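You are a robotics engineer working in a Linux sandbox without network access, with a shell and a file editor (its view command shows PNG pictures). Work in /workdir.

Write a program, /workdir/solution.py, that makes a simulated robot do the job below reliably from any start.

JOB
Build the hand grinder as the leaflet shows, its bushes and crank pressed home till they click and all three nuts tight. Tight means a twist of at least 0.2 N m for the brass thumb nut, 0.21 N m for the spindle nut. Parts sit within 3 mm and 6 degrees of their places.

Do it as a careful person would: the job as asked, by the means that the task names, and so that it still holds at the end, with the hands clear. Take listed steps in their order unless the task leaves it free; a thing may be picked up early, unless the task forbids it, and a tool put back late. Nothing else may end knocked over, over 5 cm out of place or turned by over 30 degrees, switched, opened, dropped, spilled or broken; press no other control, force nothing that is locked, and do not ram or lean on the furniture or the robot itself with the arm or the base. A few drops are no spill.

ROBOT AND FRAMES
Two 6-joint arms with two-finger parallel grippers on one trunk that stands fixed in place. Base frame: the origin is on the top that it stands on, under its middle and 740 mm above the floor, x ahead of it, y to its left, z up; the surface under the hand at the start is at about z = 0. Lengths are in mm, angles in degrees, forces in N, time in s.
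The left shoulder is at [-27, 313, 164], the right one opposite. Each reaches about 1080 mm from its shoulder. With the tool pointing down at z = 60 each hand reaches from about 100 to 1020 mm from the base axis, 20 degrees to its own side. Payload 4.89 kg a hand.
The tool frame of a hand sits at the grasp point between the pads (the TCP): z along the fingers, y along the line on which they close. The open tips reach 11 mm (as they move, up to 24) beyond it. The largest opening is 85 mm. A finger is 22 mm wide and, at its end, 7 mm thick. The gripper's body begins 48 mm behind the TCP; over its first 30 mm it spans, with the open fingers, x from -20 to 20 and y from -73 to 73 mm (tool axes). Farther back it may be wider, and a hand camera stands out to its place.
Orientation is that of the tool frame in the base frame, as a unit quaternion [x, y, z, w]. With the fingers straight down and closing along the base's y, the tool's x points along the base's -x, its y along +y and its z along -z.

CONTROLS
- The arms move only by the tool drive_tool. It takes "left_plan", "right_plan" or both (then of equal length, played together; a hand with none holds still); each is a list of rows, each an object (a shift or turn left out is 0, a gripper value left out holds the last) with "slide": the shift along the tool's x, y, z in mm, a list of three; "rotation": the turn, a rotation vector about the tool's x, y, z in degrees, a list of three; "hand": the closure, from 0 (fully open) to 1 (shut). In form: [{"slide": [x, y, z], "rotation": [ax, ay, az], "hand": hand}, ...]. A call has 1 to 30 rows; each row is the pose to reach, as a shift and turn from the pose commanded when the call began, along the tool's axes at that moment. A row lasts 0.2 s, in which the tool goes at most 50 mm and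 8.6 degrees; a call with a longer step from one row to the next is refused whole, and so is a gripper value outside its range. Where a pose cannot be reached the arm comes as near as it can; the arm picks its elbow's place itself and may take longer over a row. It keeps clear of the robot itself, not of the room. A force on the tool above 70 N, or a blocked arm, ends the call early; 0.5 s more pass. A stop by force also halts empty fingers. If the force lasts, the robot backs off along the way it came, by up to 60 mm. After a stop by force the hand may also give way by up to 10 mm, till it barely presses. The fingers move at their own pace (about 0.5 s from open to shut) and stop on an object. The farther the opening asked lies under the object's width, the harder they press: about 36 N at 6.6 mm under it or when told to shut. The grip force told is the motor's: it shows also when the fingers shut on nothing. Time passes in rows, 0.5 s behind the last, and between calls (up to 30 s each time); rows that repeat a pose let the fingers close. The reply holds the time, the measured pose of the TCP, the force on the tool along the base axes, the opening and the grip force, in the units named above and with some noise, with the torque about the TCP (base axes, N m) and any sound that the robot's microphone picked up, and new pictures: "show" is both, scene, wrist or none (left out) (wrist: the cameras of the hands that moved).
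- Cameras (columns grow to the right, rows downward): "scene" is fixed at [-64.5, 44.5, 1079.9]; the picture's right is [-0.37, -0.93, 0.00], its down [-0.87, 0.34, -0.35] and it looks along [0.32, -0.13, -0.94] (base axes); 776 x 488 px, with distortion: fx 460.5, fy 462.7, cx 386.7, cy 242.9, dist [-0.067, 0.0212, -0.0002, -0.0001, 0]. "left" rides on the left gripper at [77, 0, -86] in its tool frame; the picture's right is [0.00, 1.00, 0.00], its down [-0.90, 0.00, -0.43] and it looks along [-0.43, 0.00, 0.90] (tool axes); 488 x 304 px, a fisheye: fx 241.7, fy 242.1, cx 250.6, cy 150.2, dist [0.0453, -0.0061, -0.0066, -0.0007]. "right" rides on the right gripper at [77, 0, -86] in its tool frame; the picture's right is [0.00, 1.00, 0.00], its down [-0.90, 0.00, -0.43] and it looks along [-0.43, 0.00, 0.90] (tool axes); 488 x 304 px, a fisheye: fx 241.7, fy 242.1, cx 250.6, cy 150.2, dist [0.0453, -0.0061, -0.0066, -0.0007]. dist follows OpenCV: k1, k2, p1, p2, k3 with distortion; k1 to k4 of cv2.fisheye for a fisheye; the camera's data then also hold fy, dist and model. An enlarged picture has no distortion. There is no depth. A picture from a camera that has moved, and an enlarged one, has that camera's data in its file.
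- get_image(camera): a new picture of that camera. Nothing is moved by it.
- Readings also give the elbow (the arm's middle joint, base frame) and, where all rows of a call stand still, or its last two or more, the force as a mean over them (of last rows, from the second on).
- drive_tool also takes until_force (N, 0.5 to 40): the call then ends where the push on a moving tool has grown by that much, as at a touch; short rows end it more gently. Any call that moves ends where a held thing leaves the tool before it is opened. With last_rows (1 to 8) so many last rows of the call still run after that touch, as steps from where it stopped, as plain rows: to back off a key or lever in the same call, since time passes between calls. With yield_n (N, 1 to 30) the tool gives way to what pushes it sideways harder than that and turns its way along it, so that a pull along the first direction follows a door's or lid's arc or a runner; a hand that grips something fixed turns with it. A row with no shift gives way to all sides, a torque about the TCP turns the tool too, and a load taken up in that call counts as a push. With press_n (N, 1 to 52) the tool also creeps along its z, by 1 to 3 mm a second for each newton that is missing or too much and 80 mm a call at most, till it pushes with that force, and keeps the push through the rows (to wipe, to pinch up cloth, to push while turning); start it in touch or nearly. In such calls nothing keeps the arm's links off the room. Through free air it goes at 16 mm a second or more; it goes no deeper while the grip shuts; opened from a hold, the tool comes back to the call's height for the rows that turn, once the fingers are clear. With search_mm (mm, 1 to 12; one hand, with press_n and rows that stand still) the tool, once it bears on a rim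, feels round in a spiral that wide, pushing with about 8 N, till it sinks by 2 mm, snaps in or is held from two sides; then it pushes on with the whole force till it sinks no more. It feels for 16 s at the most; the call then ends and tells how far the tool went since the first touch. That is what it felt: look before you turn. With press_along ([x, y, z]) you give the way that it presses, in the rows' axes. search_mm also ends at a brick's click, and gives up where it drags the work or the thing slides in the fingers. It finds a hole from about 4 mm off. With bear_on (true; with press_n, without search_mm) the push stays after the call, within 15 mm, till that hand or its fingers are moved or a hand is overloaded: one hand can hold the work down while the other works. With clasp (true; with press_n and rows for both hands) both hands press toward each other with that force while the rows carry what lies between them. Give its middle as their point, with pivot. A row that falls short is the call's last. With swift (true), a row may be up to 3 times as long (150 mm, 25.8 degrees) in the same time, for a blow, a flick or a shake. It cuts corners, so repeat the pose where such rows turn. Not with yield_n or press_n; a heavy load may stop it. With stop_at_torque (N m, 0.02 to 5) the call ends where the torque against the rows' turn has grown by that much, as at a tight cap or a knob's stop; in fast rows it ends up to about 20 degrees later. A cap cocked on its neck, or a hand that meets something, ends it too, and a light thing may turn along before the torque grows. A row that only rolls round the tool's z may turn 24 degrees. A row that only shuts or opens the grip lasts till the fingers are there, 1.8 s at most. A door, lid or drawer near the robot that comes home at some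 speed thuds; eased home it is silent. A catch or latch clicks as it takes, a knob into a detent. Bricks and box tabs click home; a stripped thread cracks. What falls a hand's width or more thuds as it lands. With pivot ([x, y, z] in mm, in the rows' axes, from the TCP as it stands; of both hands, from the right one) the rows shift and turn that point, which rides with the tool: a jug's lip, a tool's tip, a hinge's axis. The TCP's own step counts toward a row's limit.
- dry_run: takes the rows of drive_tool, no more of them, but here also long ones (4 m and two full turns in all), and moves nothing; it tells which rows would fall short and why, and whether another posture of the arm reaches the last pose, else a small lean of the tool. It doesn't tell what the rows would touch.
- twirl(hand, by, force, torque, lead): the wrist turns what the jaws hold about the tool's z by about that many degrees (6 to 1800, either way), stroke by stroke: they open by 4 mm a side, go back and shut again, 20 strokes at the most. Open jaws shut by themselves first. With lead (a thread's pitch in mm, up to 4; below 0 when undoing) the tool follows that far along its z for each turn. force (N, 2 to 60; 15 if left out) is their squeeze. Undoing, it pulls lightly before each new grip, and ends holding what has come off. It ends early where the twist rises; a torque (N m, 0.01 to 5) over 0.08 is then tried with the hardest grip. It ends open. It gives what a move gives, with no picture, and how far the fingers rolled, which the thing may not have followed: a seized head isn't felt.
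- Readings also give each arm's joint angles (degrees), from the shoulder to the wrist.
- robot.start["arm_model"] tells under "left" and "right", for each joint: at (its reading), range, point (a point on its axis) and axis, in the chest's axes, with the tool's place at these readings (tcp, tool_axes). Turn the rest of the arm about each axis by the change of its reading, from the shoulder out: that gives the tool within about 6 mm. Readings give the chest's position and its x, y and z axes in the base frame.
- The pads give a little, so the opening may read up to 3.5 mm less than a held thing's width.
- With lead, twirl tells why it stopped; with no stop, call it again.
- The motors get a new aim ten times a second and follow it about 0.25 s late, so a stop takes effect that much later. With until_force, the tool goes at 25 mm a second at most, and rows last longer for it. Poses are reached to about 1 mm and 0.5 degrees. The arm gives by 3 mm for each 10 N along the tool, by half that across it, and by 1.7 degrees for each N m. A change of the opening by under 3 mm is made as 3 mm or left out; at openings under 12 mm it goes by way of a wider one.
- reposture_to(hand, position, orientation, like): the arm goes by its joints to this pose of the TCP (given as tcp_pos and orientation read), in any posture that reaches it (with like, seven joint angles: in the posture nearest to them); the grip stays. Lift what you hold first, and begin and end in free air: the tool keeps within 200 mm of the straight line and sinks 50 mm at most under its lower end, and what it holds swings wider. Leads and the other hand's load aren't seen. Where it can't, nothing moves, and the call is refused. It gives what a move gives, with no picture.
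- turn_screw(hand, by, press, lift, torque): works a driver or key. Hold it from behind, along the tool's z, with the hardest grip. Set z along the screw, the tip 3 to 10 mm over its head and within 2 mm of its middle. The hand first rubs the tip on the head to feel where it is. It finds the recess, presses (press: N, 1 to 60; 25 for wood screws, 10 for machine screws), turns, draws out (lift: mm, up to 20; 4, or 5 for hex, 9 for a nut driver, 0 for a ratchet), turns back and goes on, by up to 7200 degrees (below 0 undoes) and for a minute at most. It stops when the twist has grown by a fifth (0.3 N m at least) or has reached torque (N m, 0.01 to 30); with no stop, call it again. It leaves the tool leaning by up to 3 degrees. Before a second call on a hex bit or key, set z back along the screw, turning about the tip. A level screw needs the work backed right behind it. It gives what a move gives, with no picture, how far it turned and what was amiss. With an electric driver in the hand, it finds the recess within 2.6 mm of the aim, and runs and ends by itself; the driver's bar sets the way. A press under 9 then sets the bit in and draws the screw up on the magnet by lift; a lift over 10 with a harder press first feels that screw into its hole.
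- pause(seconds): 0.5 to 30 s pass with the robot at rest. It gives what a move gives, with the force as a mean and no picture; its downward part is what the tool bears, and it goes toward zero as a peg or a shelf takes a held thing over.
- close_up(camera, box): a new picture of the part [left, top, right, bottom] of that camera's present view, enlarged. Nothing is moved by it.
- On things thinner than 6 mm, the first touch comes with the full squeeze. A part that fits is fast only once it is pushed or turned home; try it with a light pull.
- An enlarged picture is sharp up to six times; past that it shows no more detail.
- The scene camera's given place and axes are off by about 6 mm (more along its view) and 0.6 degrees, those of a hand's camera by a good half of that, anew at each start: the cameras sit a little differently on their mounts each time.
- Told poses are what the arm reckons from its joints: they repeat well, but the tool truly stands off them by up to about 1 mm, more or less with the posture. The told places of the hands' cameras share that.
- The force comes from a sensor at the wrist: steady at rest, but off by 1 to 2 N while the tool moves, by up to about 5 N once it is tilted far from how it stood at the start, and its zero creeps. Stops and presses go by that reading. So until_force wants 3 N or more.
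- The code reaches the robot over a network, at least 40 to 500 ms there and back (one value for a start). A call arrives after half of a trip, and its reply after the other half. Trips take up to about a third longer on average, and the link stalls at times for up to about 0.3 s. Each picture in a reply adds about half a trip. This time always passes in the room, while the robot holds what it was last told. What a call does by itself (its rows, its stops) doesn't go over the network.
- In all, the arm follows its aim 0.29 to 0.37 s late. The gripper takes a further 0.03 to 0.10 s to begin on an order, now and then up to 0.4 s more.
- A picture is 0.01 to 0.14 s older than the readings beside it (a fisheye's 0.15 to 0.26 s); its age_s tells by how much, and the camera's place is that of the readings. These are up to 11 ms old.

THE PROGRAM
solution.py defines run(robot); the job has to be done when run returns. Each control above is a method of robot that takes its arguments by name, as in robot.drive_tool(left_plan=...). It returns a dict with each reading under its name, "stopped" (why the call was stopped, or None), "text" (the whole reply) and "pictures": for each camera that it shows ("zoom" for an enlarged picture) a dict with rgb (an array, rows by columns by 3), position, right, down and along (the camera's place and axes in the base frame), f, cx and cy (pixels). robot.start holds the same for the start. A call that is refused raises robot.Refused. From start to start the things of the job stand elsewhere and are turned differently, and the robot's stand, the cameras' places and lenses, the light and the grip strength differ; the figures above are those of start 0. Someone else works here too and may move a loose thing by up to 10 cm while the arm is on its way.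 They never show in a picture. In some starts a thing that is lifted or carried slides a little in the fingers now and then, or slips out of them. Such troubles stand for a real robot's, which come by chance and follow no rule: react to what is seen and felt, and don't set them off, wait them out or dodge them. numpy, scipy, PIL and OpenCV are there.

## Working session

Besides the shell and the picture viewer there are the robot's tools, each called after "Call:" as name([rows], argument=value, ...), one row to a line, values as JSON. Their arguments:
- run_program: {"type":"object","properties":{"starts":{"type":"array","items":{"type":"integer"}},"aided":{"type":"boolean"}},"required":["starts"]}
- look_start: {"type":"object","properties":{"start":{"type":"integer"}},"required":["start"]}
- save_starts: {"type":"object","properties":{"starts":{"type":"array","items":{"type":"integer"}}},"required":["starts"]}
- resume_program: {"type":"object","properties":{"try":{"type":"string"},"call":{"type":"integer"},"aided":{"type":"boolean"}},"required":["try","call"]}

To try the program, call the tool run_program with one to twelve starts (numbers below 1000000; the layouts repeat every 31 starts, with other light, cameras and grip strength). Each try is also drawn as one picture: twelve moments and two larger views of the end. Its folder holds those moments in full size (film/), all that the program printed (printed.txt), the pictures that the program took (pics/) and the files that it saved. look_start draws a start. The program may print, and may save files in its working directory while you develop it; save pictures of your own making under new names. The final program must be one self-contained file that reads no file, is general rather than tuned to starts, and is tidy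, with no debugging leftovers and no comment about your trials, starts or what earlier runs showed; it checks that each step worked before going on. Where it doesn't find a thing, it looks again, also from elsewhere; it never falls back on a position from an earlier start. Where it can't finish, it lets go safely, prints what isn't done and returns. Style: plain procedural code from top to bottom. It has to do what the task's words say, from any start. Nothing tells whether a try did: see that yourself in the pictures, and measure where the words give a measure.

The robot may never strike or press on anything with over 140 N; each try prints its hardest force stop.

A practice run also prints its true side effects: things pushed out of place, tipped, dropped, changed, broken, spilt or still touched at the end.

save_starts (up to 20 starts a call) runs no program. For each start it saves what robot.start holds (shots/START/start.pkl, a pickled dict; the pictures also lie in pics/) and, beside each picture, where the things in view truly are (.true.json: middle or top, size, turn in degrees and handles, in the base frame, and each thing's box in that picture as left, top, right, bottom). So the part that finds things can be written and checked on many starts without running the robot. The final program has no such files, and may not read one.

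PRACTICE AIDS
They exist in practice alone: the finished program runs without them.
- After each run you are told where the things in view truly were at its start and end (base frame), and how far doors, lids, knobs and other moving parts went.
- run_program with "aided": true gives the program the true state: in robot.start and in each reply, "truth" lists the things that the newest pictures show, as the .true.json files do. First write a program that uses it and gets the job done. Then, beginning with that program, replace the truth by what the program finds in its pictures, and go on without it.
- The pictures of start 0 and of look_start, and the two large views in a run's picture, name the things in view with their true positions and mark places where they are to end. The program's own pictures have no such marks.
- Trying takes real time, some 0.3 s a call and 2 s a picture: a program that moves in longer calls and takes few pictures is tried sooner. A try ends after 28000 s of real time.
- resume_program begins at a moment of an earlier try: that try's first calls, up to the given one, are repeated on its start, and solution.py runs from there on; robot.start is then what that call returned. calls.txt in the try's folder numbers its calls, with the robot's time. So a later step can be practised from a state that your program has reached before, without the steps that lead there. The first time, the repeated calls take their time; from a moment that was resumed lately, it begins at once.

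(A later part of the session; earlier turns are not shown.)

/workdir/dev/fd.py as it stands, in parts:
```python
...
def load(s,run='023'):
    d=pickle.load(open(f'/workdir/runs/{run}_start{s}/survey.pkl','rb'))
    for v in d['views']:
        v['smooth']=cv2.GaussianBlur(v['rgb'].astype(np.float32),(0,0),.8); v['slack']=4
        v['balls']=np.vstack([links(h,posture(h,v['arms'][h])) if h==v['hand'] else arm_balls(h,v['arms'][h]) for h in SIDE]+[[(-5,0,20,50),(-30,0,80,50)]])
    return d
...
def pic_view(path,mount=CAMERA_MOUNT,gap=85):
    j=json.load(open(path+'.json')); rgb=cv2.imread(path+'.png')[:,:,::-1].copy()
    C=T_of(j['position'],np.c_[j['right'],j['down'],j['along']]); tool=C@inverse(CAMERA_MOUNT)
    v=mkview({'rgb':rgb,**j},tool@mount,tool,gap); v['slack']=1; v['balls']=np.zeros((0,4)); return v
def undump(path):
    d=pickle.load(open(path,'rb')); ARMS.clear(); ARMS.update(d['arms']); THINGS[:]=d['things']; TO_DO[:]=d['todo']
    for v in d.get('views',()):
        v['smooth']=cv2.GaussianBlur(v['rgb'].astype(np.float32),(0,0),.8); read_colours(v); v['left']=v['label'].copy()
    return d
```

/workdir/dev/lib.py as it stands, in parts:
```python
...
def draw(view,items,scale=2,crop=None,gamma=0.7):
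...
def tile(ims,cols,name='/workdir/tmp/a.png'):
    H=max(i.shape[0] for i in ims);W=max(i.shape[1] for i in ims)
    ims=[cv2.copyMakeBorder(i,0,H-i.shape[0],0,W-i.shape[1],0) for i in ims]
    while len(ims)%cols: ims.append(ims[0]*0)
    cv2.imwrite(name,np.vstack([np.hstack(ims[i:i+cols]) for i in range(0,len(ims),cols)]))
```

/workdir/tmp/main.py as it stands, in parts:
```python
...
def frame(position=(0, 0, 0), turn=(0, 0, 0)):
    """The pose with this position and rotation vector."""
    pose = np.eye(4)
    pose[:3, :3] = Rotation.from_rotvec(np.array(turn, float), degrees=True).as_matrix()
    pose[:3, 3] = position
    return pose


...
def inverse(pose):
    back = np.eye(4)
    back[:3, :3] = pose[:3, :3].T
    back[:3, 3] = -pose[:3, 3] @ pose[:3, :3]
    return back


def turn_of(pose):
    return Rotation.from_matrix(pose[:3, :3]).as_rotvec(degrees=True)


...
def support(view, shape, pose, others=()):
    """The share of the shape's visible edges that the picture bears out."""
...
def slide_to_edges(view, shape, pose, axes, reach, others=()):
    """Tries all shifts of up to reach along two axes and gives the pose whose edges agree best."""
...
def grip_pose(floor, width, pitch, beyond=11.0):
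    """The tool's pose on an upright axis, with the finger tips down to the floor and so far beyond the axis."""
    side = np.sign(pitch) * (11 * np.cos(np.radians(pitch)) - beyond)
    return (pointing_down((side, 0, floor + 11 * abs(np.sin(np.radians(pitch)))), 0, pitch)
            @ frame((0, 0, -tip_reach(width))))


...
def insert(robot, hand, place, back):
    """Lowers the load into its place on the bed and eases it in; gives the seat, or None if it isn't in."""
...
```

```bash
cd /workdir; cat src/56_watch.py; cat dev/drv.py dev/lg.py dev/lib.py dev/fd.py
```

```text
# ------------------------------------------------------------------ keeping track of the bench

SPREAD = 680.0  # the parts of the job lie no farther than this to either side of the bed


def forget(thing):
    THINGS[:] = [other for other in THINGS if other is not thing]


def known(*but):
    """The things whose looks are known, without these."""
    return [thing for thing in standing(*but) if thing["name"] in (*SHAPES, "leaflet")]


def is_calibrated(hand):
    return ARMS[hand]["slack"] < 2


def open_bench(points, spread=SPREAD):
    """Which points lie over the open bench, within this spread of the bed."""
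    flat = np.reshape(points, (-1, 3)) * (1, 1, 0)
    free = (flat[:, 0] > -40) & (distance(MAST["shape"], flat + 10 * UP) > 15)
    for hand in SIDE:
        free &= np.linalg.norm(flat - foot(hand), axis=1) > 75
    for wall in named("wall"):
        free &= flat[:, 0] < wall["pose"][0, 3] - 12
    for bed in named("bed"):
        free &= np.abs(flat[:, 1] - bed["pose"][1, 3]) < spread
    for leaf in named("leaflet"):
        for z in range(0, 270, 30):
            free &= distance(leaf["shape"], apply(inverse(leaf["pose"]), flat + z * UP)) > 8
    return free.reshape(np.shape(points)[:-1])


def bench_points(middle, radius, step):
    points = shift_grid(radius, (10,), step) + (*middle[:2], 0)
    return points[open_bench(points)]


def would_see(hand, tool, other, points, far):
    """Which points a hand's camera would see from a pose."""
    camera, balls = tool @ CAMERA_MOUNT, body(hand, tool, other)
    x, y, z = apply(inverse(camera), points).T
    seen = (np.abs(x) < 0.7 * z) & (y > -0.7 * z) & (y < 0.08 * z) & (x ** 2 + y ** 2 + z ** 2 < (1.35 * far) ** 2)
    rays, middles = points[seen] - camera[:3, 3], balls[:, :3] - camera[:3, 3]
    lengths = np.linalg.norm(rays, axis=1)
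    ahead = middles @ rays.T / lengths
    aside = (middles ** 2).sum(1)[:, None] - ahead ** 2 + (ahead - np.clip(ahead, 0, lengths)) ** 2
    seen[seen] = (aside > (balls[:, 3:] + 15) ** 2).all(0)
    return seen


def shows(view, points, far=np.inf):
    """Which points a view shows from no more than about this far."""
    near = np.linalg.norm(points - view["pose"][:3, 3], axis=1) < 1.4 * far
    return near & (seen_at(view, view["label"], points[None])[0] > 0)


def watch(robot, points, far, views=(), least=1, fixed=None):
    """More views, till each point is shown from two sides or no view adds so many points at least.

    With fixed, only that hand looks, and its arm doesn't swing.
    """
    views, tries = list(views), np.full(len(points), 3)
    near, hands = cdist(points, points) < far / 3, [fixed] if fixed else list(SIDE)
    swing = posture(hands[0], ARMS[hands[0]]["aim"])[0]
    while True:
        shown = [(view["pose"][:3, 3], shows(view, points, far)) for view in views]
        owed = sum((seen for _, seen in shown), np.zeros(len(points))) < 2
        wanted = owed & (tries > 0)
        counts = wanted * near[:, wanted].sum(1)
        if not (counts >= least).any():
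            return views
        away = cdist(points, [ARMS[hand]["aim"][:3, 3] for hand in hands]).min(1)
        group = near[(counts * (counts >= least) / (away + far)).argmax()] & wanted
        spot, tries = points[group].mean(0), tries - group
        for hand in sorted(hands, key=lambda hand: size(spot - foot(hand)) + 300 * (not is_calibrated(hand))):
            other = ARMS[OTHER[hand]]["aim"] if fixed else parking(OTHER[hand], [spot])[0]
            options = []
            for more, yaw, slant in product((1, 1.2), range(0, 360, 30), (-30, -15, 15, 30, 45)):
                tool = viewpoint(spot, far * more, yaw, slant, 14)
                if fixed and abs(posture(hand, tool)[0] - swing) > 10:
                    continue
                gained = owed & would_see(hand, tool, other, points, far)
                for eye, seen in shown:
                    gained &= ~seen | (size(eye - (tool @ CAMERA_MOUNT)[:3, 3]) > 0.55 * far * more)
                if gained[group].mean() > 0.5:
                    options.append((gained.sum() / (effort(hand, tool) + 30 * more), tool))
            options.sort(key=lambda option: -option[0])
            if options and not fixed:
                make_way(robot, hand, [spot])
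            if go_to_one(robot, hand, [tool for _, tool in options]):
                middle = points.mean(0)
                radius = np.linalg.norm(points - middle, axis=1).max() + 30
                views.append(read_colours(look(robot, hand, middle if radius < 0.6 * far else None, radius)))
                break
        else:
            tries[group] = 0


def take_stock(views, middle, radius):
    """Brings the list of things up to what the views show round a spot; gives the parts that are new."""
    def within(points):
        return np.linalg.norm((points - middle)[..., :2], axis=-1) < radius

    unexplained(views, [])
    for thing in standing():
        centre = bulk(thing)[0]
        if thing["name"] in SEATS and within(centre) and any(shows(view, centre[None]) for view in views):
            if compare(views, thing["name"], thing["pose"], 4)["sure"] < 0.3:
                forget(thing)
    unexplained(views, known())
    parts = find_parts(views, list(dict.fromkeys(name for name, _ in TO_DO)), lambda at: within(at) and open_bench(at))
    for box in named("clutter"):
        wood, other = votes(views, (box["pose"][:3, 3] + 5 * UP)[None, None])
        if wood > 1 + other or any(size((bulk(box)[0] - bulk(part)[0])[:2]) < 20 for part in parts):
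            forget(box)
    explain(views, named("clutter"))
    THINGS.extend(parts + find_clutter(views, lambda at: within(at) & open_bench(at, 1200)))
    return parts


def restock(robot, middle, radius):
    """Looks at the bench round a spot again; gives the parts that are new."""
    far = min(220 + radius / 2, 380)
    views = watch(robot, bench_points(middle, radius, far / 10), far, least=2)
    return take_stock(views, middle, radius + 20) if views else []


def find_bed(views):
    """The bed as the views show it, or None."""
    unexplained(views, named("leaflet"))
    beds = [thing for thing in find_parts(views, ["bed", "bridge"], lambda at: 0 < at[0] < 650) if thing["name"] == "bed"]
    return max(beds, key=lambda bed: bed["sure"], default=None)


def survey(robot):
    """Looks the whole bench over, calibrates the cameras on the bed and finds all that stands there."""
    unknown = new_thing("unknown", frame(), [bar(300, 2000, 0, 275, "paper", 630)])
    wall = new_thing("wall", frame((690, 0, 0)), [bar(100, 2000, 0, 1500, "paper", 58)])
    THINGS.extend([unknown, wall])
    views = [read_colours(look(robot, hand)) for hand in SIDE]
    for hand in SIDE:
        views = watch(robot, bench_points(foot(hand), 240, 40), 460, views, 12, fixed=hand)
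    unexplained(views, [])
    THINGS.extend(find_parts(views, ["pinion"], lambda at: min(size(at - foot(hand)) for hand in SIDE) < 280))
    for radius in (600, 1100):
        views = watch(robot, bench_points((250, 0), radius, 50), 460, views, 8)
        bed = find_bed(views)
        if bed and bed["sure"] > 0.6:
            break
    if not bed:
        raise Trouble("the bed isn't found")
    THINGS.append(bed)
    middle = bed["pose"][:3, 3]
    views = watch(robot, bench_points(middle, 900, 50), 460, views, 4)
    unexplained(views, [])
    forget(unknown)
    wall["pose"] = frame((find_wall(views), 0, 0))
    THINGS.extend(find_leaflet(views, middle[1]))
    for hand in sorted(SIDE, key=lambda hand: size(middle - foot(hand))):
        if size(middle - foot(hand)) < 850:
            make_way(robot, hand, [middle])
            calibrate(robot, hand, bed)
    for view in views:
        view.update(pose=view["tool"] @ ARMS[view["hand"]]["mount"], slack=ARMS[view["hand"]]["slack"] + 0.5)
    THINGS.extend(find_racks(views, middle[1]))
    take_stock(views, middle, 1300)


def confirm(views, part):
    """Finds how a part lies in close views, by outline and then by edges; tells whether they bear it out."""
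    name, middle, best = part["name"], apply(part["pose"], part_skin(part["name"]).mean(0)), (-np.inf,)
    heights, guesses = levels(middle), {}
    unexplained(views, known(part))
    for pose, _ in resting_poses(name):
        guess = compare(views, name, frame(middle * (1, 1, 0)) @ pose, 20, heights, 1.8)
        rest = tuple(np.round(pose[2, :3], 2))
        guesses[rest] = max(guesses.get(rest, guess), guess, key=merit)
    guesses = [*sorted(guesses.values(), key=merit, reverse=True)[:2], compare(views, name, part["pose"], 6)]
    for guess in guesses:
        level = abs(guess["pose"][2, 2]) > 0.999
        if not (level and name in ROUND):
            guess = turned_to_fit(views, guess, [UP] if level else np.eye(3), (10, 5, 2))
        part["pose"], low = guess["pose"], underside(name, guess["pose"])
        firm = [z for z in (0, RACK_TOP) if level and abs(low - z) < 2.5]
        part["pose"] = raised(part["pose"], firm[0] - low if firm else 0)
        give = (4, 4, 0.3, 0.01, 0.01) if firm else (4, 4, 4, 1, 1) if level else (4, 4, 4, 4, 4)
        agreed = measure(views, part, 2, (*give, 0.01 if level and name in ROUND else 4))
        sure = compare(views, name, part["pose"], 2)["sure"]
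        best = max(best, (agreed + sure / 2, agreed, sure, part["pose"]), key=lambda fitted: fitted[0])
        if agreed > 0.6 and sure > 0.6:
            break
    _, agreed, part["sure"], part["pose"] = best
    return agreed > 0.45 and part["sure"] > 0.35


def inspect(robot, part):
    """Looks closely at what is taken for a part; gives the part that really is there, or None."""
    middle, radius = bulk(part)
    views = watch(robot, apply(part["pose"], part_skin(part["name"])[::17]), 160 + radius, least=3)
    if not views:
        part["name"] = "clutter"
        return None
    if confirm(views, part):
        return part
    forget(part)
    found = None
    for other in take_stock(views, middle, radius + 15):
        if confirm(views, other):
            found = other if other["name"] == part["name"] else found
        else:
            other["name"] = "clutter"
    if not any(size((bulk(thing)[0] - middle)[:2]) < 25 for thing in THINGS):
        restock(robot, middle, 130)
    return found


def fetch(robot, name):
    """A loose part of this name, closely measured: one that is surely seen, and the nearest to the bed."""
    middle = named("bed")[0]["pose"][:3, 3]
    for last in (False, False, True):
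        for _ in range(5):
            parts = sorted(named(name), key=lambda part: size(bulk(part)[0] - middle) + 3000 * max(0.7 - part["sure"], 0))
            part = parts and inspect(robot, parts[0])
            if part:
                return part
        if not last:
            restock(robot, middle, 900)
    raise Trouble(f"no {name} is found")
"""Development driver: runs the program with logging."""
import sys; sys.path.insert(0,'/workdir/dev')
import lib, time, pickle, traceback, numpy as np, cv2
from aid import NAMES, true_pose
G=lib.__dict__
LOG=open('log.txt','w'); DEPTH=[0]; R=[None]; T0=time.time()
FAILS=[]
def log(*a):
    note=f" !{len(FAILS)} travels failed, first {FAILS[0]}" if FAILS else ''; FAILS.clear()
    print(f"[{R[0].n} {R[0].t:.0f}s]"+' '*DEPTH[0],*a,note,file=LOG,flush=True)
def P(pose): return f"({pose[0,3]:.1f},{pose[1,3]:.1f},{pose[2,3]:.1f} t{lib.tilt_of(pose):.1f} y{lib.heading(pose[:2,0]):.0f})"
def short(x):
    if isinstance(x,dict):
        if 'grip' in x: return f"plan[{x['hand']} c{x['cost']:.0f} w{x['width']} b{x['back']} pitch{180-lib.tilt_of(x['grip']):.0f} tool{P(x['pose']@x['grip'])}]"
        if 'rgb' in x: return 'view'
        if 'name' in x: return f"{x['name']}{P(x['pose'])}"+(f"s{x['sure']:.2f}" if 'sure' in x else '')
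    if isinstance(x,np.ndarray): return P(x) if x.shape==(4,4) else str(np.round(x).astype(int).tolist()) if x.size<7 else f"{len(x)}pts"
    if isinstance(x,(list,tuple)):
        if len(x) and isinstance(x[0],dict) and 'rgb' in x[0]: return f"{len(x)}views"
        if len(x)>3 and not isinstance(x[0],dict): return f"[{len(x)}]"
        return '['+' '.join(short(e) for e in x)+']'
    if isinstance(x,(float,np.floating)): return f"{x:.2f}"
    if isinstance(x,Robot) or callable(x): return ''
    return str(x)
def truth_note(thing):
    ts=[t for t in R[0].truth.values() if NAMES.get(t['name'])==thing['name']]
    if not ts: return ''
    pts=lib.apply(thing['pose'],lib.part_skin(thing['name'])); c=(pts.min(0)+pts.max(0))/2
    t=min(ts,key=lambda t:np.linalg.norm(c-t['centre']))
    return f"true{t['centre']} tilt{t['tilt']} yaw{t['yaw']} z{t['foot_top_z']}"
class Robot:
    def __init__(s,r): s.r=r; s.Refused=r.Refused; s.start=r.start; s.n=0; s.t=0; s.truth={}; s.pics=0; s.take(r.start)
    def take(s,r):
        for t in r.get('truth') or (): s.truth[(t['name'],tuple(t['centre']))]=t
    def fresh(s,hand):
        if s.start.get('truth'): s.truth={}; s.get_image(camera=hand)
    def __getattr__(s,k):
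        f=getattr(s.r,k)
        def g(**kw):
            try: r=f(**kw)
            except s.Refused as e: log('REFUSED',k,str(e)[:200]); raise
            s.n+=1; s.t=r.get('t') or s.t; s.take(r); s.pics+=k=='close_up'
            opts={a:b for a,b in kw.items() if not a.endswith('_plan') and a!='press_along'}
            extra=[l[:170] for l in r['text'].split('\n') if l and not l.startswith(('left','right','chest','t:','truth'))]
            if k=='dry_run' and 'fall short' in r['text']: log('DRY',r['text'][28:150].replace('\n',' '))
            if k in('drive_tool','twirl') and (extra or 'press_n' in opts):
                h=kw.get('hand') or ('left' if 'left_plan' in kw else 'right')
                log(f"{k} {h} {opts} p={r.get(h+'_tcp_pos')} F={r.get(h+'_wrist_force')} T={r.get(h+'_ft_torque')} gap={r.get(h+'_finger_gap')} {extra}")
            return r
        return g
def slim(v): return {k:x for k,x in v.items() if k not in('smooth','label','left','redness')}
def dump(name,**kw):
    pickle.dump({'arms':{h:{k:v for k,v in a.items() if k!='lens'} for h,a in lib.ARMS.items()},'things':lib.THINGS,'todo':lib.TO_DO,'n':R[0].n,'truth':list(R[0].truth.values()),**kw},open(f'{name}.pkl','wb'))
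def wrap(name,before=False,after=None,quiet=None,pre=None):
    f=G[name]
    def g(*a,**k):
        head=name+'('+' '.join(filter(None,[short(x) for x in a]))+')'
        if before: log(head)
        if pre: pre(*a)
        t=time.process_time(); DEPTH[0]+=1
        try: r=f(*a,**k)
        except BaseException as e: DEPTH[0]-=1; log(name,'RAISED',type(e).__name__,e) if before else 0; raise
        DEPTH[0]-=1
        if not (quiet and quiet(r)): log(name if before else head,'->',short(r),after(r,*a) if after else '',f"cpu{time.process_time()-t:.0f}" if time.process_time()-t>3 else '')
        return r
    G[name]=g
def after_measure(r,views,thing,*a):
    if r<0.5: dump(f'm{R[0].n}',views=[slim(v) for v in views],thing=thing)
    return P(thing['pose'])
def after_inspect(r,robot,part):
    return ''
def after_height(r,robot,hand,part,seat):
    robot.fresh(hand); return truth_note(part)
def after_refit(r,robot,hand):
    a=lib.ARMS[hand]; return f"moved {np.round(a['load'][1][:3,3]-OLD[0][:3,3],1)} turned {np.round(lib.turn_of(a['load'][1]@lib.inverse(OLD[0])),1)} gap {a['gap']}"
OLD=[None]
def pre_refit(robot,hand): OLD[0]=lib.ARMS[hand]['load'][1]
def pre_recover(robot,hand):
    a=lib.ARMS[hand]; log('DROP',short(a['load'][0]),'low',round(lib.lowest(a['tool'],0,a['load'])),'from bed',round(lib.size((a['tool']-lib.named('bed')[0]['pose'])[:2,3]))); print('DROP',short(a['load'][0]))
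def after_recover(r,robot,hand):
    robot.fresh(hand); return [(t['name'],t['centre'],t['tilt']) for t in robot.truth.values() if t['tilt']>3]
def pre_stock(views,middle,radius): dump(f's{R[0].n}',views=[slim(v) for v in views],middle=middle,radius=radius)
def after_survey(r,robot):
    return ' '.join(short(t) for t in lib.THINGS if t['name'] not in lib.SEATS)
def install():
    wrap('survey',True,after_survey); wrap('mount',True,pre=lambda *a:dump(f'c{R[0].n}')); wrap('watch',quiet=lambda r:len(r)==2); wrap('take_stock',pre=pre_stock); wrap('find_bed')
    wrap('calibrate',after=lambda r,robot,hand,t:f"{np.round((lib.inverse(lib.CAMERA_MOUNT)@lib.ARMS[hand]['mount'])[:3,3],1)} {np.round(lib.turn_of(lib.inverse(lib.CAMERA_MOUNT)@lib.ARMS[hand]['mount']),2)} {P(t['pose'])}")
    wrap('confirm',after=lambda r,v,p:short(p)+' '+truth_note(p),pre=lambda v,p:dump(f'i{R[0].n}',views=[slim(x) for x in v],thing=p)); wrap('inspect',True); wrap('measure',after=after_measure); wrap('plan_move'); wrap('plan_relay'); wrap('take',after=lambda r,robot,p,plan:f"gap {lib.ARMS[plan['hand']]['gap']}")
    wrap('refit_load',after=after_refit,pre=pre_refit); wrap('seek_bed',True); wrap('bring',quiet=lambda r:r is not None); wrap('sink'); wrap('set_down',True); wrap('insert',True); wrap('height_over',after=after_height)
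    wrap('press_home',True); wrap('tighten',True); wrap('recover',True,after=after_recover,pre=pre_recover); wrap('restock',True)
    tr=G['travel']
    def travel(robot,hand,goal):
        r=tr(robot,hand,goal)
        if not r: FAILS.append(hand[0]+P(goal))
        return r
    G['travel']=travel
def run(robot,main=None):
    cv2.setNumThreads(1)
    R[0]=Robot(robot); install()
    try: (main or lib.run)(R[0])
    except Exception: log(traceback.format_exc()); print(traceback.format_exc()[-900:])
    dump('end'); print(f"todo {len(lib.TO_DO)} robot {R[0].t:.0f}s real {time.time()-T0:.0f}s cpu {time.process_time():.0f}s pics {R[0].pics}")
"""One line per step, and the unusual lines of a log."""
import sys,re
for r in sys.argv[1:]:
    print('==',r); cur=''
    for l in open(f'/workdir/runs/{r}/log.txt'):
        l=l.rstrip(); m=re.match(r'\[(\d+) (\d+)s\]\s*(.*)',l)
        if not m: print(l[:160]); continue
        n,t,b=m.groups(); f=re.search(r'!(\d+) travels',b); ex=f'!{f[1]} ' if f else ''
        if b.startswith('mount('):
            if cur: print(cur)
            cur=f"#{n} {t}s {b[6:b.index('[')]}: "
        elif b.startswith('measure'): cur+=re.search(r'-> 0?(\S+)',b)[1]+' '
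        elif b.startswith('confirm'):
            x=re.search(r'-> (\w+) ([a-z ]+)\((\S+) t(\S+) y\S+\)s(\S+)',b); cur+=f"C{x[1][0]}{x[5][1:]}"+(f"/t{x[4]}" if float(x[4])>1 else '')+' '
            if x[1]=='False': cur+=f"<{x[2]} {x[3]} #{n}> "
        elif b.startswith(('plan_move','plan_relay')):
            x=re.search(r'-> plan\[(\w)\w+ (c\d+) w(\S+) b\d+ pitch(\d+)',b); cur+=(f"{x[1].upper()}{x[2]}"+(f"p{x[4]}" if x[4]!='0' else '') if x else 'NOPLAN')+('(relay) ' if 'relay' in b[:12] else ' ')
        elif b.startswith('take('): cur+='' if '-> True' in b else f'TAKEFAIL#{n} '
        elif b.startswith('refit_load'):
            x=re.search(r'-> (\w+) moved \[(.*?)\] turned \[(.*?)\]',b); mv=max(abs(float(v)) for v in x[2].split()); tn=max(abs(float(v)) for v in x[3].split())
            cur+=f"{'rf' if x[1]=='True' else 'REFITFAIL'}{mv:.0f}/{tn:.0f} "
        elif b.startswith('sink'): cur+='s'+re.search(r'-> (\S+)',b)[1][:-1]+' '
        elif b.startswith('height_over'): cur+='h'+re.search(r'-> (\S+)',b)[1]+' '
        elif b.startswith('drive_tool'):
            if 'heard' in b: cur+=re.search(r"heard: ([^']*)",b)[1]+' '
            elif 'press_n' in b: cur+='w '
            elif 'until_force' not in b: cur+=f"STOP#{n}({b[b.rindex('['):][:90]}) "
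        elif b.startswith('twirl'): cur+='T'+('!' if 'torque asked' in b else '')+(' CRACK' if 'crack' in b else '')+' '
        elif b.startswith(('DROP','REFUSED','recover ->','seek_bed(','set_down(','restock(','bring(','survey ->')) or 'RAISED' in b or b.startswith(('insert -> None','press_home -> None','tighten -> None')):
            cur+=f"[#{n} {b[:110] if not b.startswith('survey') else 'survey'}] "
        elif b.startswith('calibrate') and 'False' in b: cur+='CALFAIL '
        elif b.startswith('DRY'): cur+='dry '
        cur+=ex
    print(cur)
import glob,sys,pickle,time,os
_src=''.join(open(f).read() for f in sorted(glob.glob('/workdir/src/*.py')))
open('/workdir/tmp/main.py','w').write(_src)
exec(compile(_src,'/workdir/tmp/main.py','exec'))
np.set_printoptions(suppress=True,linewidth=200,precision=3)
def mkview(p,pose,tool=None,gap=85):
    rgb=p['rgb']
    log=cv2.GaussianBlur(rgb.astype(np.float32),(0,0),0.8)
    return {'rgb':rgb,'smooth':log,'pose':pose,'f':p['f'],'centre':np.array([p['cx'],p['cy']]),'faint':0.035,'blockers':[(hand_shape(gap),tool)] if tool is not None else [],'tool':tool}
def T_of(t,R):
    T=np.eye(4);T[:3,:3]=R;T[:3,3]=t;return T
def draw(view,items,scale=2,crop=None,gamma=0.7):
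    im=cv2.resize((255*(view['rgb'][:,:,::-1]/255.)**gamma).astype(np.uint8),None,fx=scale,fy=scale,interpolation=cv2.INTER_CUBIC)
    allp=[]
    for shape,pose,others in items:
        pts,tan=edges(view,shape,pose,others)
        if not len(pts): continue
        px,n=pixels_and_normals(view,apply(pose,pts),tan@pose[:3,:3].T)
        off,tr=nearest_edges(view,px,n,1.2); allp.append(px)
        for q,t in zip(px,tr):
            c=((q+.5)*scale-.5)
            cv2.circle(im,(int(c[0]*16),int(c[1]*16)),12,(0,255,255) if t>.4 else (255,0,255),-1,cv2.LINE_AA,4)
    if crop and allp:
        a=np.vstack(allp); c=((a.min(0)+a.max(0))/2*scale).astype(int); w=int((a.max(0)-a.min(0)).max()*scale/2)+20
        im=cv2.copyMakeBorder(im,w,w,w,w,0)[c[1]:c[1]+2*w,c[0]:c[0]+2*w]; im=cv2.resize(im,(crop,crop),interpolation=cv2.INTER_AREA)
    return im
def tile(ims,cols,name='/workdir/tmp/a.png'):
    H=max(i.shape[0] for i in ims);W=max(i.shape[1] for i in ims)
    ims=[cv2.copyMakeBorder(i,0,H-i.shape[0],0,W-i.shape[1],0) for i in ims]
    while len(ims)%cols: ims.append(ims[0]*0)
    cv2.imwrite(name,np.vstack([np.hstack(ims[i:i+cols]) for i in range(0,len(ims),cols)]))
import sys; sys.path.insert(0,'/workdir/dev')
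from aid import *
PAL=np.array([(0,0,0),(150,190,215),(40,80,140),(150,150,150),(0,170,0),(0,120,255),(0,255,255),(220,150,255),(0,0,255),(255,100,0),(70,50,50),(255,255,255)],np.uint8)
def load(s,run='023'):
    d=pickle.load(open(f'/workdir/runs/{run}_start{s}/survey.pkl','rb'))
    for v in d['views']:
        v['smooth']=cv2.GaussianBlur(v['rgb'].astype(np.float32),(0,0),.8); v['slack']=4
        v['balls']=np.vstack([links(h,posture(h,v['arms'][h])) if h==v['hand'] else arm_balls(h,v['arms'][h]) for h in SIDE]+[[(-5,0,20,50),(-30,0,80,50)]])
    return d
def tilt(P): return round(float(np.degrees(np.arccos(np.clip(P[2,2],-1,1)))))
def judge(found,truth):
    T=[t for t in truth if t['name'] in NAMES]; used=set(); out=[]
    for f in found:
        c=bulk(f)[0]
        k=min(range(len(T)),key=lambda k:size(c[:2]-T[k]['centre'][:2])); e=size(c[:2]-T[k]['centre'][:2])
        if e<25 and NAMES[T[k]['name']]==f['name']:
            used|={j for j in range(len(T)) if T[j]['name']==T[k]['name'] and size(np.array(T[j]['centre'])-T[k]['centre'])<10}
            bad=abs(tilt(f['pose'])-T[k]['tilt'])>10
            out.append(f"{f['name'][:6]} {f['sure']:.2f}/{e:.0f}"+(f" TILT {tilt(f['pose'])} vs {T[k]['tilt']}" if bad else ''))
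        else: out.append(f"[EXTRA {f['name']} {np.round(c).astype(int).tolist()} t{tilt(f['pose'])} {f['sure']:.2f}]")
    print('; '.join(out)); print('   missing',[(T[k]['name'],T[k]['centre']) for k in range(len(T)) if k not in used])
def overlay(v,things,label=False):
    im=PAL[v['label']].copy() if label else v['rgb'][:,:,::-1].copy()
    for t in things:
        for c,p in patches(v,t['shape'],t['pose']): cv2.polylines(im,[np.rint(p*8).astype(np.int32)],True,(255,0,255) if label else (255,255,0),1,cv2.LINE_AA,3)
    return im
def nearest_view(V,c): return min(V,key=lambda v:size(project(v,[c])[0]-(244,150)))
import json
def pic_view(path,mount=CAMERA_MOUNT,gap=85):
    j=json.load(open(path+'.json')); rgb=cv2.imread(path+'.png')[:,:,::-1].copy()
    C=T_of(j['position'],np.c_[j['right'],j['down'],j['along']]); tool=C@inverse(CAMERA_MOUNT)
    v=mkview({'rgb':rgb,**j},tool@mount,tool,gap); v['slack']=1; v['balls']=np.zeros((0,4)); return v
def undump(path):
    d=pickle.load(open(path,'rb')); ARMS.clear(); ARMS.update(d['arms']); THINGS[:]=d['things']; TO_DO[:]=d['todo']
    for v in d.get('views',()):
        v['smooth']=cv2.GaussianBlur(v['rgb'].astype(np.float32),(0,0),.8); read_colours(v); v['left']=v['label'].copy()
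    return d
```

```bash
cd /workdir; python dev/lg.py 032_start12; ls runs/032_start12 | head -80; grep -n "thumb nut" runs/032_start12/log.txt | tail -30 | cut -c1-220
```

```text
== 032_start12
!1 !6 [#83 survey] 
#83 113s bush : .69 CT.90 Lc71 .83 rf0/1 .84 s1.6 .84 .87 h1.64 snap 
#118 179s bush : .83 CT.86 Rc75 .83 rf0/1 .86 s2.1 .86 .90 h1.19 snap 
#153 230s bush : .84 CT.92 Lc107p25 .89 rf1/0 .84 s2.5 .79 .90 h1.65 snap 
#189 281s pinion : .75 CT.86 Lc27 .76 rf1/0 .80 s-0.5 .84 .82 h-1.18 
#215 314s double gear : .70 CT.85 Lc35 .77 rf1/1 .80 s9.7 w .81 .88 h0.20 
#243 358s pillar : .28 .22 .79 CT.61 Rc39 .92 rf1/0 .82 s0.0 .81 .85 h1.26 
#272 406s pillar : .87 CT.73 Rc38 .93 rf0/0 .82 s0.0 .87 .88 h0.36 
#297 443s drive gear : .91 CT.71 Lc29 .88 rf0/0 .83 s-0.2 .86 .94 h0.10 
#327 486s bridge : .94 CT.85 Lc54 .90 rf0/0 .88 s0.5 .84 .88 h-0.34 
#352 520s thumb nut : .68 CT.91 Lc47 .17 TAKEFAIL#363 .00 .14 .12 CF.00/t95.7 <thumb nut 164.6,33.6,13.6 #370> [#370 restock([141, 82, 7] 130)] .88 CT.96 Rc52 .90 !1 rf0/1 .79 s7.3 .80 .87 h6.56 .78 .88 h6.64 T T T! .84 .86 h-1.27 
#432 791s thumb nut : .78 CT.95 Lc47 .90 rf4/2 .83 s17.4 rf0/1 .83 s18.0 rf0/1 .83 s18.9 rf0/1 .83 s18.6 [#481 insert -> None  cpu4] [#481 set_down(left 32 [48])] [#481 bring(left [48] 32 30) -> None] [#481 set_down(left 32 [(92.7,115.1,-0.1 t0.0 y0)])] [#481 bring(left [(92.7,115.1,-0.1 t0.0 y0)] 32 30) -> None] [#481 mount RAISED Trouble the thumb nut can't be put down] [#481 set_down(left 40 [48])] [#481 bring(left [48] 40 30) -> None] s99.1 
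c118.pkl
c153.pkl
c189.pkl
c215.pkl
c243.pkl
c272.pkl
c297.pkl
c327.pkl
c352.pkl
c432.pkl
c83.pkl
calls.txt
end.pkl
film
film.png
i124.pkl
i162.pkl
i196.pkl
i222.pkl
i251.pkl
i278.pkl
i305.pkl
i333.pkl
i359.pkl
i370.pkl
i393.pkl
i442.pkl
i92.pkl
log.txt
m251.pkl
m363.pkl
m370.pkl
pics
printed.txt
s370.pkl
s383.pkl
s83.pkl
solution.py
192:[363 542s]  inspect(thumb nut(141.0,82.0,0.3 t0.0 y-0)s0.91) 
193:[370 550s]    measure(2views thumb nut(164.5,33.6,13.7 t95.6 y52)s0.91 2 [6]) -> 0.00 (164.6,33.6,13.6 t95.7 y51)  
194:[370 550s]    measure(2views thumb nut(141.0,101.8,14.0 t180.0 y180)s0.91 2 [6]) -> 0.14 (139.5,101.0,13.8 t180.0 y-180)  
195:[370 550s]    measure(2views thumb nut(137.4,85.6,0.0 t0.0 y-0)s0.91 2 [6]) -> 0.12 (137.9,86.6,0.0 t0.0 y-0)  
196:[370 550s]   confirm(2views thumb nut(141.0,82.0,0.3 t0.0 y-0)s0.91) -> False thumb nut(164.6,33.6,13.6 t95.7 y51)s0.00 true[141.0, 82.0, 7.0] tilt0 yaw151.0 z[0.0, 14.0]  
200:[383 566s]    take_stock(3views [141, 82, 7] 150) -> [thumb nut(92.9,115.1,-0.0 t0.0 y-17)s0.96]   
201:[383 566s]   restock -> [thumb nut(92.9,115.1,-0.0 t0.0 y-17)s0.96]   
203:[383 566s]  inspect(thumb nut(484.4,46.7,0.0 t0.0 y8)s0.96) 
204:[393 580s]    measure(2views thumb nut(484.4,46.7,0.0 t0.0 y0)s0.96 2 [6]) -> 0.88 (484.0,47.3,-0.1 t0.0 y-0)  
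205:[393 580s]   confirm(2views thumb nut(484.4,46.7,0.0 t0.0 y8)s0.96) -> True thumb nut(484.0,47.3,-0.1 t0.0 y-0)s0.96 true[484.0, 47.0, 7.0] tilt0 yaw-20.0 z[0.0, 14.0]  
206:[393 580s]  inspect -> thumb nut(484.0,47.3,-0.1 t0.0 y-0)s0.96   
207:[393 580s]  plan_move(thumb nut(484.0,47.3,-0.1 t0.0 y-0)s0.96 [24] 29 [[left (141.4,81.9,28.3 t180.0 y128)]]) -> plan[right c52 w26.6 b32 pitch0 tool(484.0,47.3,27.9 t180.0 y-151)]  cpu3 
208:[401 599s]   measure(1views thumb nut(484.0,47.3,-0.1 t0.0 y-0)s0.96 3 [6]) -> 0.90 (484.3,47.7,-0.1 t0.0 y-0)   !1 travels failed, first l(3.9,857.3,368.0 t180.0 y-65)
209:[404 603s]  take(thumb nut(484.0,47.3,-0.1 t0.0 y-0)s0.96 plan[right c52 w26.6 b32 pitch0 tool(484.0,47.3,27.9 t180.0 y-151)]) -> True gap 26.5  
217:[415 617s]   measure(1views thumb nut(280.0,121.7,87.4 t0.0 y31)s0.96 0 [6]) -> 0.87 (279.6,121.8,88.0 t0.1 y31)  
218:[416 617s]  height_over(right thumb nut(279.5,121.6,88.7 t0.2 y31)s0.96 (92.0,0.0,81.0 t0.0 y-60)) -> 6.56 true[279.0, 121.0, 95.0] tilt0 yaw12.0 z[88.0, 102.0]  
219:[416 617s]  tighten(thumb nut(279.6,121.8,88.0 t0.1 y31)s0.96 (92.0,0.0,81.0 t0.0 y-60)) 
221:[423 625s]    measure(1views thumb nut(280.0,121.5,87.4 t0.0 y31)s0.96 0 [6]) -> 0.88 (279.7,121.6,88.1 t0.1 y31)  
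222:[424 625s]   height_over(right thumb nut(279.6,121.8,88.0 t0.1 y31)s0.96 (92.0,0.0,81.0 t0.0 y-60)) -> 6.64 true[279.0, 121.0, 95.0] tilt0 yaw12.0 z[88.0, 102.0]  
227:[431 791s]    measure(1views thumb nut(279.6,122.0,79.9 t0.0 y31)s0.96 0 [6]) -> 0.86 (279.2,122.0,80.1 t0.1 y31)  
228:[432 791s]   height_over(right thumb nut(279.7,121.6,88.1 t0.1 y31)s0.96 (92.0,0.0,81.0 t0.0 y-60)) -> -1.27 true[279.0, 121.0, 88.0] tilt0 yaw-17.0 z[81.0, 95.0]  
231:[432 791s] mount(thumb nut [-92 0 81]) 
232:[432 791s]  inspect(thumb nut(92.9,115.1,-0.0 t0.0 y-17)s0.96) 
233:[442 810s]    measure(2views thumb nut(92.9,115.1,0.0 t0.0 y0)s0.96 2 [6]) -> 0.78 (92.7,115.1,-0.1 t0.0 y0)  
234:[442 810s]   confirm(2views thumb nut(92.9,115.1,-0.0 t0.0 y-17)s0.96) -> True thumb nut(92.7,115.1,-0.1 t0.0 y0)s0.95 true[93.0, 115.0, 7.0] tilt0 yaw156.0 z[0.0, 14.0]  
235:[442 810s]  inspect -> thumb nut(92.7,115.1,-0.1 t0.0 y0)s0.95   
236:[442 810s]  plan_move(thumb nut(92.7,115.1,-0.1 t0.0 y0)s0.95 [24] 29 []) -> plan[left c47 w26.6 b32 pitch0 tool(92.7,115.1,27.9 t180.0 y124)]  cpu5 
237:[448 824s]   measure(1views thumb nut(92.7,115.1,-0.1 t0.0 y0)s0.95 3 [6]) -> 0.90 (93.2,115.2,-0.1 t0.0 y-0)  
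238:[451 828s]  take(thumb nut(92.7,115.1,-0.1 t0.0 y0)s0.95 plan[left c47 w26.6 b32 pitch0 tool(92.7,115.1,27.9 t180.0 y124)]) -> True gap 27.3  
263:[481 860s] mount RAISED Trouble the thumb nut can't be put down 
```

```bash
cd /workdir; sed -n 236,270p runs/032_start12/log.txt | cut -c1-260; ls runs/032_start12/pics | tail -30; sed -n 445,462p runs/032_start12/calls.txt | cut -c1-200
```

```text
[442 810s]  plan_move(thumb nut(92.7,115.1,-0.1 t0.0 y0)s0.95 [24] 29 []) -> plan[left c47 w26.6 b32 pitch0 tool(92.7,115.1,27.9 t180.0 y124)]  cpu5 
[448 824s]   measure(1views thumb nut(92.7,115.1,-0.1 t0.0 y0)s0.95 3 [6]) -> 0.90 (93.2,115.2,-0.1 t0.0 y-0)  
[451 828s]  take(thumb nut(92.7,115.1,-0.1 t0.0 y0)s0.95 plan[left c47 w26.6 b32 pitch0 tool(92.7,115.1,27.9 t180.0 y124)]) -> True gap 27.3  
[452 830s]  insert(left [-92 0 81] 32) 
[456 838s]   refit_load(left) -> True moved [ 2.7 -0.1 -3.7] turned [-0.1  2.   0. ] gap 27.3  
[457 838s]   measure(1views bed(281.3,30.0,0.4 t0.0 y91)s0.80 0 [6]) -> 0.83 (280.6,29.7,0.3 t0.0 y91)  
[459 840s]    drive_tool left {'until_force': 4} p=[282.7, -63.1, 123.4] F=[0.8, 0.2, -0.7] T=[-0.04, 0.12, 0.02] gap=27.3 ["stopped in row 4 (left hand): the force on the tool changed by as much as was asked; the commanded pose now lies on the row's line, as 
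[459 840s]   sink(left (284.0,-63.8,106.0 t177.9 y126) 4) -> 17.43   
[463 845s]   refit_load(left) -> True moved [ 0.   0.  -0.1] turned [ 0.   0.8 -0. ] gap 27.3  
[464 845s]   measure(1views bed(280.6,29.7,0.3 t0.0 y91)s0.80 0 [6]) -> 0.83 (281.0,29.6,0.3 t0.0 y91)  
[466 847s]    drive_tool left {'until_force': 4} p=[283.3, -63.5, 124.0] F=[0.0, 0.8, 0.1] T=[-0.02, 0.17, 0.02] gap=27.3 ["stopped in row 3 (left hand): the force on the tool changed by as much as was asked; the commanded pose now lies on the row's line, as f
[466 847s]   sink(left (282.9,-64.4,105.9 t177.1 y95) 4) -> 18.09   
[470 850s]   refit_load(left) -> True moved [ 0.2  0.  -0. ] turned [-0.  1.  0.] gap 27.3  
[471 850s]   measure(1views bed(281.0,29.6,0.3 t0.0 y91)s0.80 0 [6]) -> 0.83 (280.9,29.5,0.3 t0.0 y91)  
[473 853s]    drive_tool left {'until_force': 4} p=[282.9, -63.9, 124.8] F=[0.0, 0.1, 0.7] T=[-0.06, -0.02, 0.03] gap=26.7 ["stopped in row 3 (left hand): the force on the tool changed by as much as was asked; the commanded pose now lies on the row's line, as 
[473 853s]   sink(left (282.8,-64.2,105.9 t176.2 y95) 4) -> 18.91   
[477 856s]   refit_load(left) -> True moved [ 0.2  0.  -0.1] turned [-0.   1.1  0. ] gap 26.7  
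[478 856s]   measure(1views bed(280.9,29.5,0.3 t0.0 y91)s0.80 0 [6]) -> 0.83 (280.8,29.4,0.2 t0.0 y91)  
[480 858s]    drive_tool left {'until_force': 4} p=[283.1, -64.0, 124.4] F=[0.5, 0.2, 0.7] T=[-0.06, 0.08, 0.02] gap=26.7 ["stopped in row 3 (left hand): the force on the tool changed by as much as was asked; the commanded pose now lies on the row's line, as f
[480 858s]   sink(left (282.6,-63.9,105.8 t175.1 y95) 4) -> 18.60   
[481 860s]  insert -> None  cpu4 
[481 860s]  set_down(left 32 [48]) 
[481 860s]   bring(left [48] 32 30) -> None   
[481 860s]  set_down -> False   
[481 860s]  set_down(left 32 [(92.7,115.1,-0.1 t0.0 y0)]) 
[481 860s]   bring(left [(92.7,115.1,-0.1 t0.0 y0)] 32 30) -> None   
[481 860s]  set_down -> False   
[481 860s] mount RAISED Trouble the thumb nut can't be put down 
[481 860s] set_down(left 40 [48]) 
[481 860s]  bring(left [48] 40 30) -> None   
[481 860s] set_down -> False   
[482 861s]  drive_tool left {'until_force': 4} p=[282.6, -63.9, 124.0] F=[0.4, -0.1, -0.9] T=[0.0, 0.06, 0.02] gap=26.7 ["stopped in row 5 (left hand): the force on the tool changed by as much as was asked; the commanded pose now lies on the row's line, as far
[482 861s] sink(left (282.6,-63.9,24.8 t175.1 y95) 4) -> 99.17   
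469_zoom.json
469_zoom.png
470_right.json
470_right.png
479_zoom.json
479_zoom.png
480_right.json
480_right.png
487_zoom.json
487_zoom.png
491_zoom.json
491_zoom.png
497_zoom.json
497_zoom.png
506_zoom.json
506_zoom.png
507_zoom.json
507_zoom.png
513_zoom.json
513_zoom.png
514_zoom.json
514_zoom.png
520_zoom.json
520_zoom.png
521_zoom.json
521_zoom.png
527_zoom.json
527_zoom.png
528_zoom.json
528_zoom.png
445 818.4 s drive_tool
446 818.6 s dry_run
447 823.7 s drive_tool
448 823.7 s close_up
449 824.9 s drive_tool
450 826.8 s drive_tool
451 828.5 s drive_tool
452 830.1 s drive_tool
453 832.4 s dry_run
454 836.5 s drive_tool
455 837.6 s drive_tool
456 837.6 s close_up
457 837.7 s close_up
458 839.0 s drive_tool
459 840.3 s drive_tool
460 841.6 s drive_tool
461 842.1 s dry_run
462 844.6 s drive_tool
```

```bash
cd /workdir; python -c "
import cv2,numpy as np
ims=[cv2.imread(f'runs/032_start12/pics/{n}_zoom.png') for n in (497,506,513,527)]
print([i.shape for i in ims])
cv2.imwrite('tmp/a.png',np.vstack([np.hstack(ims[:2]),np.hstack(ims[2:])]))"; ls runs/032_start12/pics | sed -n '/^4[3-6]/p' | grep png | tr '\n' ' '
```

```text
[(488, 488, 3), (488, 488, 3), (488, 488, 3), (488, 488, 3)]
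434_zoom.png 438_zoom.png 447_zoom.png 454_zoom.png 455_zoom.png 461_zoom.png 462_right.png 469_zoom.png 
```

View /workdir/tmp/a.png

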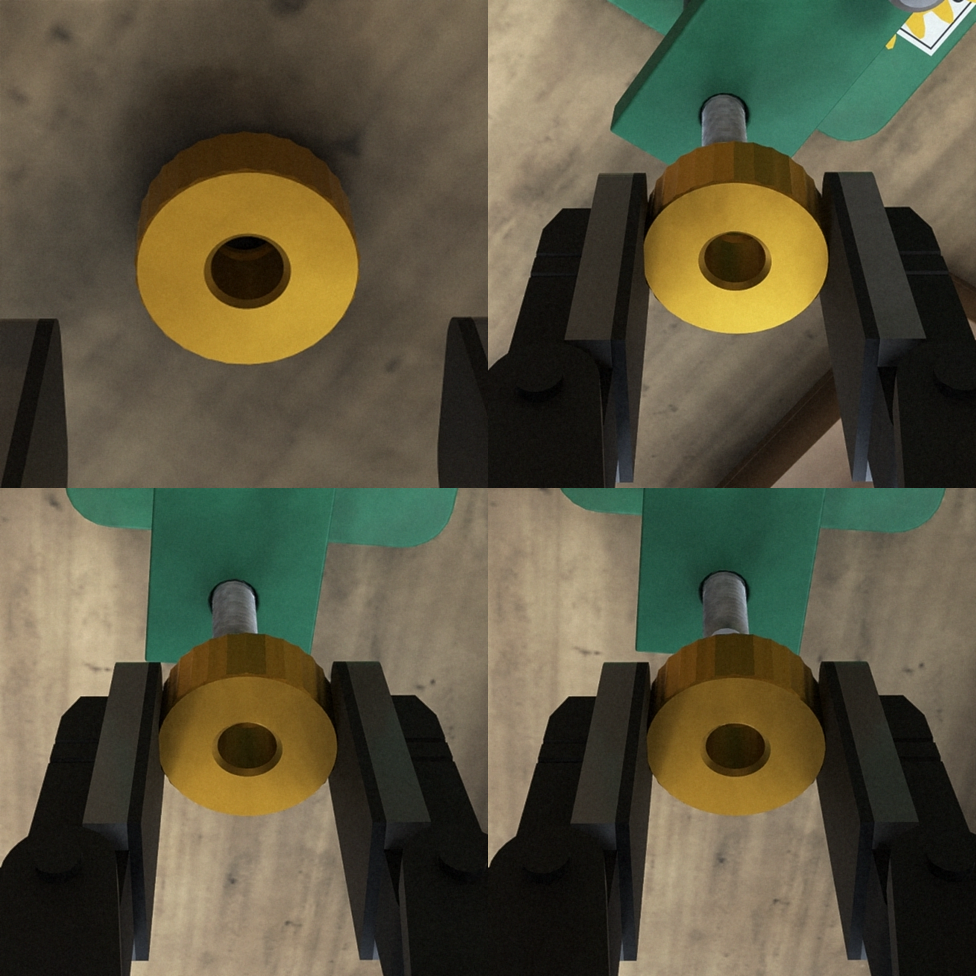

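```bash
cd /workdir; cat > tmp/t1.py <<'E'
import sys; sys.path.insert(0,'dev')
from fd import *
d=undump('runs/032_start12/end.pkl')
mount=ARMS['left']['mount']
ims=[]
for n in (506,513,520,527):
    v=pic_view(f'runs/032_start12/pics/{n}_zoom',mount,27.3)
    tool=v['tool']; axes=tool[:3,:3]; shape=SHAPES['thumb nut']
    g=grip_pose(4,26.6,0); load=inverse(g)
    best=[]
    for turn in (-20,-10,0,10,20,30):
        pose=tool@frame((0,0,15),(0,turn,0))@frame((0,0,-15))@load
        pose=slide_to_edges(v,shape,pose,axes.T[[0,2]],24)
        for _ in range(6):
            pose=fit([v],shape,pose,np.array([3,.4,3,.3,15,.01]),axes)
        L=inverse(tool)@pose
        best.append((support(v,shape,pose),pose))
        print(n,turn,round(best[-1][0],3),L[:3,3]-load[:3,3],turn_of(L@inverse(load)))
    ims.append(draw(v,[(shape,max(best,key=lambda b:b[0])[1],[])],3,crop=480))
tile(ims,2)
E
python tmp/t1.py
```

```text
506 -20 0.592 [-5.664  0.234  0.587] [  0.061 -19.188  -0.011]
506 -10 0.633 [ 4.052  0.019 -9.597] [  0.111 -11.46   -0.011]
506 0 0.889 [ 0.507  0.293 -0.031] [-0.388  0.807 -0.002]
506 10 0.893 [ 0.539  0.286 -0.066] [-0.365  0.836  0.001]
506 20 0.538 [2.426 0.074 4.367] [-0.144 19.982 -0.025]
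506 30 0.56 [2.917 0.068 5.26 ] [-0.153 25.278 -0.039]
513 -20 0.561 [ 1.004 -0.09  -3.561] [  0.019 -21.219  -0.004]
513 -10 0.584 [-2.592 -0.016 -0.16 ] [ 0.6   -8.299 -0.05 ]
513 0 0.914 [ 1.347  0.347 -0.6  ] [-0.47   4.136 -0.015]
513 10 0.915 [ 1.363  0.35  -0.618] [-0.482  4.15  -0.021]
513 20 0.563 [1.507 0.084 2.997] [ 0.07  14.334  0.015]
513 30 0.574 [ 2.631 -0.05   5.378] [-0.118 26.421 -0.031]
520 -20 0.559 [ 1.928 -0.163 -4.072] [  0.107 -19.187  -0.019]
520 -10 0.57 [-2.511 -0.001  2.253] [  0.128 -10.198  -0.011]
520 0 0.906 [ 1.416  0.344 -0.682] [-0.439  4.25  -0.015]
520 10 0.907 [ 1.417  0.346 -0.682] [-0.452  4.252 -0.022]
520 20 0.555 [ 2.552 -0.015  3.953] [ 0.062 21.343  0.01 ]
520 30 0.568 [ 2.801 -0.051  5.634] [-0.124 28.532 -0.033]
527 -20 0.561 [ 0.873 -0.024 -3.662] [  0.011 -21.701  -0.002]
527 -10 0.605 [-2.242  0.011 -0.329] [ 0.544 -6.987 -0.045]
527 0 0.919 [ 1.511  0.385 -0.736] [-0.477  4.839 -0.023]
527 10 0.919 [ 1.521  0.392 -0.747] [-0.513  4.849 -0.026]
527 20 0.553 [ 2.174 -0.05   4.294] [ 0.071 21.184  0.011]
527 30 0.56 [ 2.65  -0.025  5.285] [-0.124 26.634 -0.031]
```

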